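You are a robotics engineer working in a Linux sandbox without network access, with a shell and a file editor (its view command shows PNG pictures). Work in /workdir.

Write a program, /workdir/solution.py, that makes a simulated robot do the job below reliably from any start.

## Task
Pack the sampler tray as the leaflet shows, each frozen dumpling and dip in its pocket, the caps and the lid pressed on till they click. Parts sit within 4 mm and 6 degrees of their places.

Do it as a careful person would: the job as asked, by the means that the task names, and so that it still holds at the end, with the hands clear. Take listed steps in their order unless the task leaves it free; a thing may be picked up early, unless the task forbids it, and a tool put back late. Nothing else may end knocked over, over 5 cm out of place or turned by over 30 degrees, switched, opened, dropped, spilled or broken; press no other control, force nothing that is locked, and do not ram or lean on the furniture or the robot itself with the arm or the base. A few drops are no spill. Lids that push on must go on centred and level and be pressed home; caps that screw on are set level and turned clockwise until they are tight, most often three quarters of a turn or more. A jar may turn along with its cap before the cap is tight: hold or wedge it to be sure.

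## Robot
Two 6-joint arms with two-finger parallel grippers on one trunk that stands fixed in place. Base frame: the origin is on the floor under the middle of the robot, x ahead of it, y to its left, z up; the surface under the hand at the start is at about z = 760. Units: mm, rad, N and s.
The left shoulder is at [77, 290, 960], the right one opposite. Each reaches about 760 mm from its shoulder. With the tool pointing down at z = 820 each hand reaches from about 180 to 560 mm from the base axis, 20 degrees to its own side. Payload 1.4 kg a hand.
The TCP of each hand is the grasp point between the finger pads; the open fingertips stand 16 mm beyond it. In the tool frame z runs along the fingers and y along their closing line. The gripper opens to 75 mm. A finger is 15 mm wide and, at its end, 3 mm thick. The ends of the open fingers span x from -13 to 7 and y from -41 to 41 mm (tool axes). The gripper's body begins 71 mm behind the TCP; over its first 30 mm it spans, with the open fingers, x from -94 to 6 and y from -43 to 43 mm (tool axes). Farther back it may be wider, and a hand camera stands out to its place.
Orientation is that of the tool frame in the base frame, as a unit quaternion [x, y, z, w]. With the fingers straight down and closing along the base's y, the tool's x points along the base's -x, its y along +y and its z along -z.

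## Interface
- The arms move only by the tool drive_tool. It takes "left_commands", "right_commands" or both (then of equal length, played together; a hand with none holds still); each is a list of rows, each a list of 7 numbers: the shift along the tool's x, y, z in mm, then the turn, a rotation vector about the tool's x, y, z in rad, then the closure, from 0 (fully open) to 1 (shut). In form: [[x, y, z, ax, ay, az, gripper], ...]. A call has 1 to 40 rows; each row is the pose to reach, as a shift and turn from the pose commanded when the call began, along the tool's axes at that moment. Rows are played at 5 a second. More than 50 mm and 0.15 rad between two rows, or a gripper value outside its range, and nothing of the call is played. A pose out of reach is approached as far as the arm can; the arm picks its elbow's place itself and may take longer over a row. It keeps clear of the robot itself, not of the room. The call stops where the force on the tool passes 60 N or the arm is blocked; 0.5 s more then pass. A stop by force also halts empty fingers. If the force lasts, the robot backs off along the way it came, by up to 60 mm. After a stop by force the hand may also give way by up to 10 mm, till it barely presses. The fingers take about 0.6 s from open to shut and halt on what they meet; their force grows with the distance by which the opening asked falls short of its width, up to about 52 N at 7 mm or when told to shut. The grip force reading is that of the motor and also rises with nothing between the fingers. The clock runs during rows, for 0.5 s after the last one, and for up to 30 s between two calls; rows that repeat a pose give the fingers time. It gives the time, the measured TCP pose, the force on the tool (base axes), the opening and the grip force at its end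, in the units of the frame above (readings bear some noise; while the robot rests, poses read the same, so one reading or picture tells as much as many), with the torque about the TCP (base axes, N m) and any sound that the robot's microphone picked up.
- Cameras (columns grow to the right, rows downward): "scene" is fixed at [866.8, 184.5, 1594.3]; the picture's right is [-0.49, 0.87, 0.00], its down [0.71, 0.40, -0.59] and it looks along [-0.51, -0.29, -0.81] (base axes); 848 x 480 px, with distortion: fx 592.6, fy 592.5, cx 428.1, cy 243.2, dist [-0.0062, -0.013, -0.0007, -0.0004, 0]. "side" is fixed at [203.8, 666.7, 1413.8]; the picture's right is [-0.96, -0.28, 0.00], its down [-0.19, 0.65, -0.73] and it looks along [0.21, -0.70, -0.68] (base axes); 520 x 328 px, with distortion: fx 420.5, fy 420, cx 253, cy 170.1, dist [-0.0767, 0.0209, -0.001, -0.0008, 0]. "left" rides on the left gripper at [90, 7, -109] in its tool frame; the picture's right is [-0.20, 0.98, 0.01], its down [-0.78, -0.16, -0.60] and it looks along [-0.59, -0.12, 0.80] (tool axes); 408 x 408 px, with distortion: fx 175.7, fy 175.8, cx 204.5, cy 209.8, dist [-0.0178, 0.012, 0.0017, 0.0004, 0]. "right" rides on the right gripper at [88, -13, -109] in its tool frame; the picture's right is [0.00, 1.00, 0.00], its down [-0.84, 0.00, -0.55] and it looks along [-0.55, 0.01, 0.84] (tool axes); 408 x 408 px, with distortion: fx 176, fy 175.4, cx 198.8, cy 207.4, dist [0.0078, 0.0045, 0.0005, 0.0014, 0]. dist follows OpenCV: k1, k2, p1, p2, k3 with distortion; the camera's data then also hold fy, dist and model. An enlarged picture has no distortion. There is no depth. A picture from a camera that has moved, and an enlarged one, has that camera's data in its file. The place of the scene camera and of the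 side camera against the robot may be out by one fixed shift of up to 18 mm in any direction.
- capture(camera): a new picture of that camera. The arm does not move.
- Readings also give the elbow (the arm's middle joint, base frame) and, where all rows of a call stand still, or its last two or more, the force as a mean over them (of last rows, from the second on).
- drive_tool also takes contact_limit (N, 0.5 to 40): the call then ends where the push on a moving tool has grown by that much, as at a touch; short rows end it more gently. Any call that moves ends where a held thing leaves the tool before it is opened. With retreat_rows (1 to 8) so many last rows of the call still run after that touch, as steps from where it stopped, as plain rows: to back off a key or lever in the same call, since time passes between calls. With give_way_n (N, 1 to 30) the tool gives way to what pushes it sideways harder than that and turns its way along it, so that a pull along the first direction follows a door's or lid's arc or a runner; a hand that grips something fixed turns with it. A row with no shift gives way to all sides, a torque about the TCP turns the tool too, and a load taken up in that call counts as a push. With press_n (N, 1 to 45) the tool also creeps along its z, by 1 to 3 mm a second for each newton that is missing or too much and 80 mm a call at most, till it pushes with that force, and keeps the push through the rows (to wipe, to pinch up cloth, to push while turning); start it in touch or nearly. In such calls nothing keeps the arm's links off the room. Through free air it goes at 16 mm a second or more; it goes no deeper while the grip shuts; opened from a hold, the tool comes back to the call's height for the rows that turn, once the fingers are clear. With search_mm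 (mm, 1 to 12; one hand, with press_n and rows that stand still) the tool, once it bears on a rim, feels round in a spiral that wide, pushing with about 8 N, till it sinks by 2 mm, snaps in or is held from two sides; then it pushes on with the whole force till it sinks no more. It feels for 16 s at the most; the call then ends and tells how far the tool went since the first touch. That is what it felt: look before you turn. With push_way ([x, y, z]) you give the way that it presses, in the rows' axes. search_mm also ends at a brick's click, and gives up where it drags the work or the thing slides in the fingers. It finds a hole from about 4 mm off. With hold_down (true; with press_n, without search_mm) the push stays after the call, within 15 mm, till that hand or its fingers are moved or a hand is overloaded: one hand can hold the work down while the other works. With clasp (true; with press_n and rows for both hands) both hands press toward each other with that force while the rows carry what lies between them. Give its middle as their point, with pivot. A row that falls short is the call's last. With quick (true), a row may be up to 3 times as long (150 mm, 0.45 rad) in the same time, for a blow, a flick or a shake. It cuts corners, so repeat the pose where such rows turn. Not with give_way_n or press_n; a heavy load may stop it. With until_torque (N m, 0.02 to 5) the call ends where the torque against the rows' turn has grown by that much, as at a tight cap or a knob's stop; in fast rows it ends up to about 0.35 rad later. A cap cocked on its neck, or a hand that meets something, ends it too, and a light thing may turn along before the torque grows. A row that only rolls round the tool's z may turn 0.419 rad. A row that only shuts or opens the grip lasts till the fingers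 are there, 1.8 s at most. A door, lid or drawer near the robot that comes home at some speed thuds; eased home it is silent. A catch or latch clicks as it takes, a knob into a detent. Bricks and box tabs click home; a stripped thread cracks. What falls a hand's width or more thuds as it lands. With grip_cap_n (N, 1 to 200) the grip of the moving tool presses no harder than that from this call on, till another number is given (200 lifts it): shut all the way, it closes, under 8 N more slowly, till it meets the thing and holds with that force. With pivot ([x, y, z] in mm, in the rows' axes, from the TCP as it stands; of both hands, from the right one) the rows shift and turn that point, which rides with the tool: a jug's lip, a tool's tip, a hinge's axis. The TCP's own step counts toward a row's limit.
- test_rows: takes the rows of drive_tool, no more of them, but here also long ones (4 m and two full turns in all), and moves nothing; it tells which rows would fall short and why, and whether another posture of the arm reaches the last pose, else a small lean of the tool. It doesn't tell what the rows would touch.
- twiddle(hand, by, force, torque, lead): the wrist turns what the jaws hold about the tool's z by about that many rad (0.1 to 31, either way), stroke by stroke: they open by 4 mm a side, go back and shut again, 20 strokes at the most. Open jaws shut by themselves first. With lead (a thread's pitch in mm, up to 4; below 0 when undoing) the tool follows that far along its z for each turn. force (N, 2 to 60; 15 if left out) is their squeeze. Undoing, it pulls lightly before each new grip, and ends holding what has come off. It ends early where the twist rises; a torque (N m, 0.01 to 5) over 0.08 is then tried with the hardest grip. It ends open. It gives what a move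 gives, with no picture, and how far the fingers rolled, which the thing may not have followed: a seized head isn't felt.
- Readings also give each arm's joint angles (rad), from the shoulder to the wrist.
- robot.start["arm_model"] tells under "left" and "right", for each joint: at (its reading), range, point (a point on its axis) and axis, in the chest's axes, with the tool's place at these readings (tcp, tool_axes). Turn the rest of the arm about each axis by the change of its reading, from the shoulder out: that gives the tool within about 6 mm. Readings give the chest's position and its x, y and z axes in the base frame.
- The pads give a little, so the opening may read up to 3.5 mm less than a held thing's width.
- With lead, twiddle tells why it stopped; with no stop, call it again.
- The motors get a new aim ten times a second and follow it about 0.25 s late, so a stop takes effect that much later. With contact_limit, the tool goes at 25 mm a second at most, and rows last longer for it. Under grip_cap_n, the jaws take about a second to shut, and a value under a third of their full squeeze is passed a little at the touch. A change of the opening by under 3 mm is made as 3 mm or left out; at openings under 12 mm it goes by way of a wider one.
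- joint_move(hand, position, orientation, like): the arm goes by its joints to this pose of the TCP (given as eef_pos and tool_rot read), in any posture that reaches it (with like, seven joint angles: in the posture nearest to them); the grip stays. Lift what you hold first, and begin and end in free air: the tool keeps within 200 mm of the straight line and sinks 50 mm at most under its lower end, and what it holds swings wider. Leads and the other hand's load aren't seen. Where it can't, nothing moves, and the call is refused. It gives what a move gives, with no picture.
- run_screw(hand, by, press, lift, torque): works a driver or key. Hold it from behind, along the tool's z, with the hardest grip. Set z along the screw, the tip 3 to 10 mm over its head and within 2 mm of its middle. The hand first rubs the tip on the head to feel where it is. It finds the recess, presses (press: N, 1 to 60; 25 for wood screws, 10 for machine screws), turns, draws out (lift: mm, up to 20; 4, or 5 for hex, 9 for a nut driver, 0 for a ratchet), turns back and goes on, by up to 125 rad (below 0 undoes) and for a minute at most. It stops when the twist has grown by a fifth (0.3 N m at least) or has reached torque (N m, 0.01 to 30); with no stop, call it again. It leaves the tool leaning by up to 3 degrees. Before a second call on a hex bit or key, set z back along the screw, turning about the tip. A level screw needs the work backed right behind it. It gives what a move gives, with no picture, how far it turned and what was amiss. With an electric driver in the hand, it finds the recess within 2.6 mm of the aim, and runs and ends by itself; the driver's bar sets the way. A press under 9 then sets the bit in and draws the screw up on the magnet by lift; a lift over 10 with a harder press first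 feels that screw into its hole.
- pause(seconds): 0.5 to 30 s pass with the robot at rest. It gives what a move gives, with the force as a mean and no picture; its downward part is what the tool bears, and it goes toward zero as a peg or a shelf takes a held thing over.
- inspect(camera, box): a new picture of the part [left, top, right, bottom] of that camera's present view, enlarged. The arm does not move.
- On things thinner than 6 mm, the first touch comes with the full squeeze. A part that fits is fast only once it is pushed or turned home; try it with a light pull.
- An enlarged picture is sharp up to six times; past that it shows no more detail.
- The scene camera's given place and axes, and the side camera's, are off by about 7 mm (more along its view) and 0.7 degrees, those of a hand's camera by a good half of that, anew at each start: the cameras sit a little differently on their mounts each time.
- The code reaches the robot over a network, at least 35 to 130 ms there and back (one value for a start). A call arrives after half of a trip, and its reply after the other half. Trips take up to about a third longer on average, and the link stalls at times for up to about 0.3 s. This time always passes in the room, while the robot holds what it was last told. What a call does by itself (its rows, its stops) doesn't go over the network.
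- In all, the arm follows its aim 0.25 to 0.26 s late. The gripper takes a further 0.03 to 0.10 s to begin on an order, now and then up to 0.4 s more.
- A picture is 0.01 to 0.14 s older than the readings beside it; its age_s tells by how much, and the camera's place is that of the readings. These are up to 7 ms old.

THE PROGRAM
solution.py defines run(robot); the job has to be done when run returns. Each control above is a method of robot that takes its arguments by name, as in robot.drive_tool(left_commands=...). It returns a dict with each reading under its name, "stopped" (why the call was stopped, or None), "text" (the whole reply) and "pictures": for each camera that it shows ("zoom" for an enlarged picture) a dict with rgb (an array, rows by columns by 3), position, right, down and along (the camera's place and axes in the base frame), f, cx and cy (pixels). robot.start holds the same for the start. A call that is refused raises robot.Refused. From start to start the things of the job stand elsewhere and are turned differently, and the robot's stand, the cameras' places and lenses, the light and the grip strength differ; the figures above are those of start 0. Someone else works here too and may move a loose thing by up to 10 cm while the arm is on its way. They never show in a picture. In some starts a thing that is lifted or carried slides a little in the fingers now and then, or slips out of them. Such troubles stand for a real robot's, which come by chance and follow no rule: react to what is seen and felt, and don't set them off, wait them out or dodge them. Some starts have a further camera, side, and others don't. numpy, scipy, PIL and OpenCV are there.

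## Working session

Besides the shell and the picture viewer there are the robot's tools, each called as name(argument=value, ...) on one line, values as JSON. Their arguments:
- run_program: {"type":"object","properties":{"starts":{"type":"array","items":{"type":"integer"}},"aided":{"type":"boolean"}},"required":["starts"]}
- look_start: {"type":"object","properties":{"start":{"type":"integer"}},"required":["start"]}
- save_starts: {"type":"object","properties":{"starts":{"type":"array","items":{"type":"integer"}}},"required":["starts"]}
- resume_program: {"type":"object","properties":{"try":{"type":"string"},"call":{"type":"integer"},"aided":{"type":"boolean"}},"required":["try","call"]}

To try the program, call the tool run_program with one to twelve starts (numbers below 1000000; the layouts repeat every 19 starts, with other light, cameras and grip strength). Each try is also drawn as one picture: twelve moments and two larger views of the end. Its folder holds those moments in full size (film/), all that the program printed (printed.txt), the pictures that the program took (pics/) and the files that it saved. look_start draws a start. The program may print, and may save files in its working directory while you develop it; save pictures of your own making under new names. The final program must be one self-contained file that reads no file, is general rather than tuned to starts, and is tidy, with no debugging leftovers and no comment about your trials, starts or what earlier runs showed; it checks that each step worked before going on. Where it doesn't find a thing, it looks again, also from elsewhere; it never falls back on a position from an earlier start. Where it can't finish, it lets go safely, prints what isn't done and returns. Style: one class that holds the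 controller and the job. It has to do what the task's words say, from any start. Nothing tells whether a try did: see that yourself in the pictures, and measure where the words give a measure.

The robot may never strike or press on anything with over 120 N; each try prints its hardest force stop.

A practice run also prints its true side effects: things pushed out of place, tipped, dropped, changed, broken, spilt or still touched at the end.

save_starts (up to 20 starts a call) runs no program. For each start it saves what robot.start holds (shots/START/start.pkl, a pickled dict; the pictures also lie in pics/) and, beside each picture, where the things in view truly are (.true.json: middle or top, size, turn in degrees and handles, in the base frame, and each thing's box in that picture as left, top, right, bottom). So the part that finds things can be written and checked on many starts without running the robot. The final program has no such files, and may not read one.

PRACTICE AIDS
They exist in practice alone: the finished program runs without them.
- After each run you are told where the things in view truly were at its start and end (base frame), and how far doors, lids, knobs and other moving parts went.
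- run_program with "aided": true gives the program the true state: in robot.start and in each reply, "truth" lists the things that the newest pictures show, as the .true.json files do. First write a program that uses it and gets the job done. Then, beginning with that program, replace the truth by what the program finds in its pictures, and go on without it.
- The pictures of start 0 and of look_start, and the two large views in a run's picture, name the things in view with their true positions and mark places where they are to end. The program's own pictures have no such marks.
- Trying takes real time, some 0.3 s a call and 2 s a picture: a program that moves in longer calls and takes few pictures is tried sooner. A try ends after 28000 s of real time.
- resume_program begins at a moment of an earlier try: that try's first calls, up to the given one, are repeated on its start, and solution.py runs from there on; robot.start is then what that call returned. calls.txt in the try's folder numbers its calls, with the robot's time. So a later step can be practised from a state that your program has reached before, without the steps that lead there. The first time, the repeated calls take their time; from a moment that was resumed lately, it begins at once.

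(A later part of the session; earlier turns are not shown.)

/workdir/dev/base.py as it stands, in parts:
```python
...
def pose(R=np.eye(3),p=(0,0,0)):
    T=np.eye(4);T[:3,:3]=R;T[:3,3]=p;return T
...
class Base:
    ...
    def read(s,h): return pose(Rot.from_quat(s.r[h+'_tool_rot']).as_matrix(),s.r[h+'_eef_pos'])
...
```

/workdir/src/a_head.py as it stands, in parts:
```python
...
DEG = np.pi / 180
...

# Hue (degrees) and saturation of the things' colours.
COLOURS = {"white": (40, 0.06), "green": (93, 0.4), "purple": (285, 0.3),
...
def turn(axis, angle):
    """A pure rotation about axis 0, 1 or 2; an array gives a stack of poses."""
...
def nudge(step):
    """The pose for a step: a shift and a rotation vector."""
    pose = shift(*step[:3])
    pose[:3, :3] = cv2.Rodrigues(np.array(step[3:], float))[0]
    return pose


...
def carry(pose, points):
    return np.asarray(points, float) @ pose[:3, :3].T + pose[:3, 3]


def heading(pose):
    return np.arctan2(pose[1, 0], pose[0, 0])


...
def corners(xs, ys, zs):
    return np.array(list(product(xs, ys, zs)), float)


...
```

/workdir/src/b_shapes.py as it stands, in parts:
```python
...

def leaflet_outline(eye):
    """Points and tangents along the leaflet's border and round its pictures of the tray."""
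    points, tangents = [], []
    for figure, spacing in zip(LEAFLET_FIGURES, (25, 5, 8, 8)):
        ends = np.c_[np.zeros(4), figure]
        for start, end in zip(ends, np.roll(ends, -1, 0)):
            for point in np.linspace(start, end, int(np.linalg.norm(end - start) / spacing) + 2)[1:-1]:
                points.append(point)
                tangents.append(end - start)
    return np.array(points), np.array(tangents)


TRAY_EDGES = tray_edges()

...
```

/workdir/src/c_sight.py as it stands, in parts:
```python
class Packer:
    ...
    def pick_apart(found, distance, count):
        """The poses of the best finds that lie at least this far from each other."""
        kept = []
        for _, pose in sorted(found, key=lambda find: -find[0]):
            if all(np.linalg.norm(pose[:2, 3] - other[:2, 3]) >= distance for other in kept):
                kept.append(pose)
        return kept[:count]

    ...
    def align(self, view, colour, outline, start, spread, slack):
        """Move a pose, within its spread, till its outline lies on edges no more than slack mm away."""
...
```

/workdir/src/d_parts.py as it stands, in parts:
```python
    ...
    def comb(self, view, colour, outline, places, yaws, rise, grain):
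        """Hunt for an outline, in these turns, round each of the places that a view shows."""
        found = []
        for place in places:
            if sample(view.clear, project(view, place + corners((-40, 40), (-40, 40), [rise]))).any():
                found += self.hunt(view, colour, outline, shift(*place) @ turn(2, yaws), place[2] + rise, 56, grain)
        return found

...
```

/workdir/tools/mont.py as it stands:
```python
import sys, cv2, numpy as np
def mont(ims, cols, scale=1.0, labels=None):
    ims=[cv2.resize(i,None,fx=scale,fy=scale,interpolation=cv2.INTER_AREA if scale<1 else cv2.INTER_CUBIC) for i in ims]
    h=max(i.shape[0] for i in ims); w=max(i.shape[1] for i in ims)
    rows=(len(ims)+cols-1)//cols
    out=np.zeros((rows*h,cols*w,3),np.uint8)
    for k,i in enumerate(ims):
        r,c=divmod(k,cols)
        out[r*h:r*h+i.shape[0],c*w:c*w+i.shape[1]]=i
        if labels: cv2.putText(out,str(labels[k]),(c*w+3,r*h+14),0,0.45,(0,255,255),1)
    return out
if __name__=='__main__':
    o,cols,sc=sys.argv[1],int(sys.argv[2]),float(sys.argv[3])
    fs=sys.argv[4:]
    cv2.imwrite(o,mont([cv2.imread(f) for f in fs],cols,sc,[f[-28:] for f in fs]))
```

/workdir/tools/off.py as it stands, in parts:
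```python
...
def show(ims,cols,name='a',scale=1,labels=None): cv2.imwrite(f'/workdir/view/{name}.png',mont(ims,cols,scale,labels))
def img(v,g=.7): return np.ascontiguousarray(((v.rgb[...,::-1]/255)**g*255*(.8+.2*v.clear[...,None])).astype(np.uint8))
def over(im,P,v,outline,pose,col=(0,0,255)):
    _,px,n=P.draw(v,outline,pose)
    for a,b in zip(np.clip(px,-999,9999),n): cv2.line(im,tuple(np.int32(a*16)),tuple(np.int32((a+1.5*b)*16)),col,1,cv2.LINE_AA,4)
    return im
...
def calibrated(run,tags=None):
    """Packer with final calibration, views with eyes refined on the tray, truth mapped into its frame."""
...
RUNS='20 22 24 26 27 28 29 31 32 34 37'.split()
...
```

```bash
cd /workdir && python - <<'E'
s=open('src/a_head.py').read()
s=s.replace('''# Hue (degrees)''','''# The leaflet's layout, leftward and upward from the foot of its panel FROM ABOVE: its border and three dark figures,
# the icons of the four steps that fill the tray, the two pots as seen from their icon, and the panel's middle.
LEAFLET_LEAN = 30 * DEG
LEAFLET_FIGURES = [[(327.4, 284.8), (-71.0, 284.8), (-71.0, 0.0), (327.4, 0.0)],
                   [(54.2, 76.0), (54.2, 11.2), (-54.2, 11.2), (-54.2, 76.0)],
                   [(169.8, 74.0), (180.6, 28.0), (85.4, 12.0), (74.2, 58.8)],
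                   [(291.8, 232.8), (303.0, 191.2), (217.8, 176.4), (207.0, 218.8)]]
STEP_ICONS = np.array([(74.0, 247.8), (-53.0, 247.8), (201.4, 163.8), (74.0, 163.8)])
DRAWN_POTS = np.array([(51.4, -28.6), (55.4, -46.2)])
PLAN_MIDDLE, PLAN_SCALE = np.array([0.0, 43.6]), np.array([-0.436, 0.44])

# Hue (degrees)''')
open('src/a_head.py','w').write(s)
s=open('src/b_shapes.py').read()
s=s.replace('''def leaflet_outline''','''def on_leaflet(spots):
    """Spots on the leaning sheet as points in the leaflet's level frame."""
    return carry(turn(1, LEAFLET_LEAN), np.c_[np.zeros(len(spots)), spots])


def leaflet_outline''').replace("ends = np.c_[np.zeros(4), figure]","ends = on_leaflet(figure)")
open('src/b_shapes.py','w').write(s)
E
cat > tools/t_leaf.py <<'E'
from off import *
ims=[];lab=[]
for r in RUNS:
    P,V,T=calibrated(r,['leaf'])
    for v in V:
        t0=time.time();v.eye=v.eye@nudge(P.random.normal(size=6)*[4,4,4,.02,.02,.02])
        found=P.comb(v,'grey',leaflet_outline,corners(range(450,900,100),range(-400,400,100),[P.table]),np.arange(-48,49,4)*DEG,40,3)
        F=[P.align(v,'grey',leaflet_outline,p,np.diag([30,30,30,.1,.1,.2])**2,20) for p in P.pick_apart(found,15,8)]
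        f=max(F,key=lambda f:f.support*(f.shown>.4));print(r,v.c,np.array([g.support for g in F]),'%.2f'%f.shown,f.pose[:3,3]-(0,0,P.table),'%.0f %.1fs'%(heading(f.pose)/DEG,time.time()-t0))
        ims.append(over(img(v),P,v,leaflet_outline,f.pose)[::-1,::-1].copy());lab.append(r)
show(ims,6,scale=.75,labels=lab)
E
python tools/t_leaf.py
```

```text
20 left [0.19 0.22 0.16 0.3  0.28 0.38 0.26 0.36] 0.70 [632.97 109.72   9.19] 12 1.1s
20 right [0.39 0.26 0.31 0.34 0.41 0.29 0.44 0.35] 0.49 [433.85  23.94  23.24] 1 1.0s
22 left [0.33 0.24 0.33 0.23 0.31 0.29 0.24 0.24] 0.93 [451.01 -60.36 -19.94] 1 1.2s
22 right [0.27 0.38 0.38 0.22 0.18 0.25 0.35 0.29] 0.73 [769.16 286.47  28.61] -32 1.1s
24 left [0.16 0.13 0.36 0.23 0.27 0.27 0.1  0.23] 0.91 [736.49  39.3   22.79] 40 1.2s
24 right [0.43 0.32 0.28 0.47 0.38 0.29 0.37 0.34] 0.84 [848.09 258.58  14.36] -47 1.1s
26 left [0.34 0.36 0.19 0.33 0.21 0.17 0.23 0.25] 0.87 [654.59 -46.54   8.05] -16 1.1s
26 right [0.27 0.22 0.27 0.23 0.18 0.22 0.4  0.3 ] 0.94 [768.26 102.52  21.82] -23 1.0s
27 left [0.18 0.21 0.41 0.26 0.27 0.31 0.37 0.4 ] 0.94 [602.86 -12.    -0.98] 3 1.2s
27 right [0.23 0.22 0.3  0.3  0.29 0.36 0.24 0.3 ] 0.98 [ 764.52 -344.72    1.31] 18 1.1s
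28 left [0.38 0.36 0.28 0.36 0.44 0.32 0.32 0.35] 0.83 [ 793.7  -459.82   -8.72] 4 1.1s
28 right [0.24 0.23 0.26 0.43 0.29 0.16 0.33 0.36] 0.83 [700.45 235.17   1.55] -55 1.1s
29 left [0.29 0.38 0.31 0.31 0.33 0.35 0.28 0.52] 0.56 [605.09 224.22   2.67] 8 1.2s
29 right [0.32 0.33 0.35 0.29 0.18 0.29 0.3  0.28] 0.86 [851.35 326.99  -0.66] 6 1.1s
31 left [0.34 0.4  0.43 0.38 0.28 0.22 0.26 0.29] 0.95 [ 936.27 -400.94  -14.9 ] 40 1.2s
31 right [0.25 0.3  0.21 0.24 0.32 0.42 0.26 0.38] 0.80 [694.18 102.91  18.34] -25 1.2s
32 left [0.16 0.23 0.28 0.23 0.27 0.34 0.18 0.32] 0.78 [577.38 115.5   11.21] 1 1.2s
32 right [0.27 0.28 0.25 0.24 0.29 0.29 0.23 0.32] 1.00 [733.72 335.5  -11.64] -15 1.1s
34 left [0.21 0.39 0.21 0.29 0.15 0.3  0.29 0.32] 0.96 [664.41   3.12   3.26] 3 1.1s
34 right [0.3  0.33 0.34 0.4  0.26 0.22 0.3  0.2 ] 0.91 [ 532.89 -130.27    2.73] 15 1.1s
37 left [0.37 0.3  0.31 0.29 0.27 0.22 0.37 0.35] 0.92 [533.3  -14.76   2.22] -22 1.2s
37 right [0.34 0.3  0.37 0.32 0.33 0.34 0.3  0.34] 0.93 [922.2  189.08 -12.96] -42 1.1s
```

```bash
cd /workdir && python - <<'E'
s=open('src/b_shapes.py').read()
a=s.index('def leaflet_outline');b=s.index('TRAY_EDGES = ')
s=s[:a]+'''def leaflet_outline(figures):
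    """An outline that runs round figures on the leaflet."""
    points, tangents = [], []
    for ends in map(on_leaflet, figures):
        for start, end in zip(ends, np.roll(ends, -1, 0)):
            for point in np.linspace(start, end, int(1.5 * np.linalg.norm(end - start) ** 0.5))[1:-1]:
                points.append(point)
                tangents.append(start - end)
    return lambda eye: (np.array(points), np.array(tangents))


'''+s[b:]
open('src/b_shapes.py','w').write(s)
s=open('src/a_head.py').read()
a=s.index('LEAFLET_FIGURES');b=s.index('STEP_ICONS')
s=s[:a]+'''LEAFLET_FIGURES = [[(54.2, 76.0), (54.2, 11.2), (-54.2, 11.2), (-54.2, 76.0)],
                   [(169.8, 74.0), (180.6, 28.0), (85.4, 12.0), (74.2, 58.8)],
                   [(291.8, 232.8), (303.0, 191.2), (217.8, 176.4), (207.0, 218.8)],
                   [(327.4, 284.8), (-71.0, 284.8), (-71.0, 0.0), (327.4, 0.0)]]
'''+s[b:]
s=s.replace("its border and three dark figures","three dark figures and its border")
open('src/a_head.py','w').write(s)
s=open('tools/t_leaf.py').read()
s=s.replace("ims=[]","A=leaflet_outline(LEAFLET_FIGURES[:2]);B=leaflet_outline(LEAFLET_FIGURES);ims=[]").replace("comb(v,'grey',leaflet_outline","comb(v,'grey',A").replace("P.align(v,'grey',leaflet_outline,p,np.diag([30,30,30,.1,.1,.2])**2,20)","P.align(v,'grey',B,P.align(v,'grey',A,p,S,10).pose,S,15)").replace("v,leaflet_outline,f","v,B,f").replace("t0=time.time();","t0=time.time();S=np.diag([30,30,30,.05,.05,.2])**2;")
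open('tools/t_leaf.py','w').write(s)
E
python tools/t_leaf.py
```

```text
20 left [0.36 0.5  0.98 0.29 0.29 0.45 0.19 0.53] 0.68 [647.82  84.13  15.08] 11 0.6s
20 right [0.98 0.42 0.19 0.36 0.99 0.26 0.41 0.17] 0.86 [648.85  72.29  32.06] 11 0.6s
22 left [0.99 0.29 0.44 0.31 0.39 0.36 0.36 0.27] 0.93 [599.36   7.32  10.02] -3 0.6s
22 right [0.46 0.2  0.16 0.42 0.18 0.32 0.27 0.21] 0.85 [602.1   17.26  26.39] -13 0.6s
24 left [0.28 0.29 0.26 0.18 0.25 0.15 0.19 0.16] 0.64 [681.64 153.48 -14.34] 48 0.6s
24 right [0.21 0.29 0.11 0.26 0.16 0.21 0.2  0.19] 0.85 [933.4  335.77 -11.07] -51 0.6s
26 left [0.98 0.98 0.34 0.47 0.98 0.31 0.37 0.24] 0.82 [692.38 -49.48   0.81] -12 0.6s
26 right [0.5  0.22 0.24 0.18 0.35 0.29 0.21 0.2 ] 0.94 [679.68 -44.6   26.56] -18 0.6s
27 left [0.96 0.34 0.32 0.57 0.34 0.26 0.51 0.26] 0.91 [623.59  -7.91  -2.78] 7 0.6s
27 right [0.94 0.25 0.3  0.36 0.41 0.55 0.41 0.26] 0.92 [625.24   4.98  13.68] 7 0.6s
28 left [0.99 0.36 0.34 0.4  0.36 0.37 0.34 0.3 ] 0.86 [ 643.53 -121.28   12.07] -1 0.6s
28 right [0.58 0.26 0.23 0.48 0.4  0.27 0.39 0.29] 0.82 [ 626.39 -134.38   41.28] -13 0.6s
29 left [0.99 0.61 0.45 0.31 0.21 0.33 0.36 0.23] 0.54 [620.96 200.2    6.98] 9 0.6s
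29 right [0.26 0.33 0.16 0.34 0.17 0.94 0.26 0.17] 0.70 [690.78  90.08   8.21] 27 0.6s
31 left [0.97 0.97 0.5  0.34 0.32 0.29 0.31 0.29] 0.82 [647.08 -51.05  -3.51] -5 0.6s
31 right [0.9  0.43 0.28 0.2  0.4  0.15 0.2  0.17] 0.78 [647.3  -39.3   14.98] -6 0.7s
32 left [0.99 0.26 0.38 0.42 0.19 0.99 0.3  0.43] 0.80 [607.58  78.54   4.34] 5 0.6s
32 right [0.43 0.37 0.3  0.31 0.44 0.42 0.29 0.29] 0.76 [633.84 240.41   0.27] 5 0.6s
34 left [0.99 0.45 0.34 0.29 0.35 0.3  0.39 0.28] 0.95 [685.35   8.41   2.45] 9 0.6s
34 right [0.98 0.26 0.37 0.27 0.3  0.18 0.22 0.23] 0.94 [687.52  10.27  21.3 ] 9 0.7s
37 left [1.   0.44 0.4  1.   0.36 0.43 0.36 0.3 ] 0.91 [533.93 -84.63  -5.42] -23 0.7s
37 right [0.95 0.4  0.32 0.42 0.31 0.37 0.41 0.32] 0.91 [536.01 -81.59  13.14] -24 0.7s
```

```bash
cd /workdir && cat > tools/t_leaf.py <<'E'
from off import *
ims=[];lab=[];S=np.diag([30,30,30,.06,.06,.3])**2
for r in RUNS:
    P,V,T=calibrated(r,['leaf'])
    for v in V:
        t0=time.time();v.eye=v.eye@nudge(P.random.normal(size=6)*[4,4,4,.02,.02,.02])
        found=P.comb(v,'grey',leaflet_outline(LEAFLET_FIGURES[:1]),corners(range(450,900,100),range(-400,400,100),[P.table]),np.arange(-48,49,4)*DEG,40,3);F=[]
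        for p in P.pick_apart(found,15,12):
            for n in(1,2,4): f=P.align(v,'grey',leaflet_outline(LEAFLET_FIGURES[:n]),p,S,12);p=f.pose
            F.append(f)
        f=max(F,key=lambda f:f.support*(f.shown>.4));print(r,v.c,np.argmax([g.support for g in F]),np.sort([g.support for g in F])[-3:],'%.2f'%f.shown,f.pose[:3,3]-(0,0,P.table),'%.0f %.1fs'%(heading(f.pose)/DEG,time.time()-t0))
        if r in('29','24'): ims.append(over(img(v),P,v,leaflet_outline(LEAFLET_FIGURES),f.pose)[::-1,::-1].copy());lab.append(r)
show(ims,4,labels=lab)
E
python tools/t_leaf.py
```

```text
20 left 1 [0.47 0.54 0.98] 0.68 [647.83  84.13  15.08] 11 0.7s
20 right 9 [0.41 0.44 0.48] 0.93 [661.87  67.66  26.39] -10 0.6s
22 left 0 [0.41 0.54 0.99] 0.93 [599.32   7.33  10.05] -3 0.7s
22 right 8 [0.46 0.49 0.96] 0.80 [601.47   3.32  26.03] -3 0.6s
24 left 0 [0.31 0.42 0.82] 0.51 [567.22  93.72 -67.15] 48 0.7s
24 right 4 [0.29 0.33 0.9 ] 0.42 [502.02  47.42 -29.19] 49 0.6s
26 left 0 [0.37 0.98 0.98] 0.82 [692.37 -49.48   0.81] -12 0.7s
26 right 1 [0.38 0.38 0.44] 0.98 [703.87 -28.67  15.92] -24 0.6s
27 left 0 [0.37 0.46 0.95] 0.91 [623.62  -7.91  -2.8 ] 7 0.7s
27 right 0 [0.36 0.37 0.94] 0.92 [625.24   4.98  13.7 ] 7 0.7s
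28 left 0 [0.41 0.99 0.99] 0.86 [ 643.53 -121.28   12.06] -1 0.7s
28 right 4 [0.38 0.42 0.99] 0.78 [ 643.21 -136.15   31.29] -2 0.7s
29 left 0 [0.37 0.38 0.99] 0.54 [620.94 200.2    6.99] 9 0.7s
29 right 1 [0.53 0.57 0.94] 0.42 [673.89 257.3   15.77] 3 0.6s
31 left 0 [0.44 0.97 0.97] 0.82 [647.09 -51.05  -3.52] -5 0.7s
31 right 9 [0.36 0.44 0.91] 0.78 [647.31 -39.29  14.97] -6 0.7s
32 left 0 [0.39 0.43 0.99] 0.80 [607.56  78.55   4.35] 5 0.7s
32 right 1 [0.43 0.48 0.98] 0.92 [610.39  78.98  20.58] 5 0.6s
34 left 0 [0.39 0.46 0.99] 0.95 [685.37   8.41   2.44] 9 0.7s
34 right 3 [0.34 0.37 0.38] 0.95 [686.44  24.23  21.  ] -13 0.7s
37 left 1 [0.43 0.47 1.  ] 0.91 [533.9  -84.61  -5.4 ] -23 0.7s
37 right 0 [0.38 0.44 0.94] 0.91 [535.98 -81.6   13.15] -24 0.7s
```

View /workdir/view/a.png

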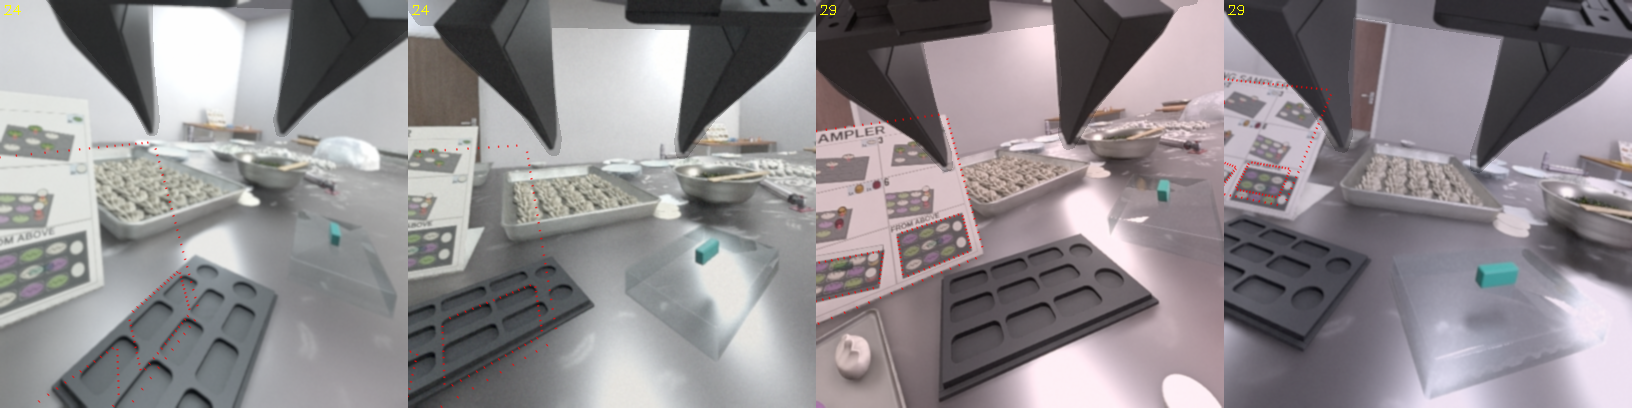

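```bash
cd /workdir && python tools/mont.py view/b.png 3 0.75 shots/{5,10,15,14,1,4}/pics/000_scene.png
```

```text
(no output)
```

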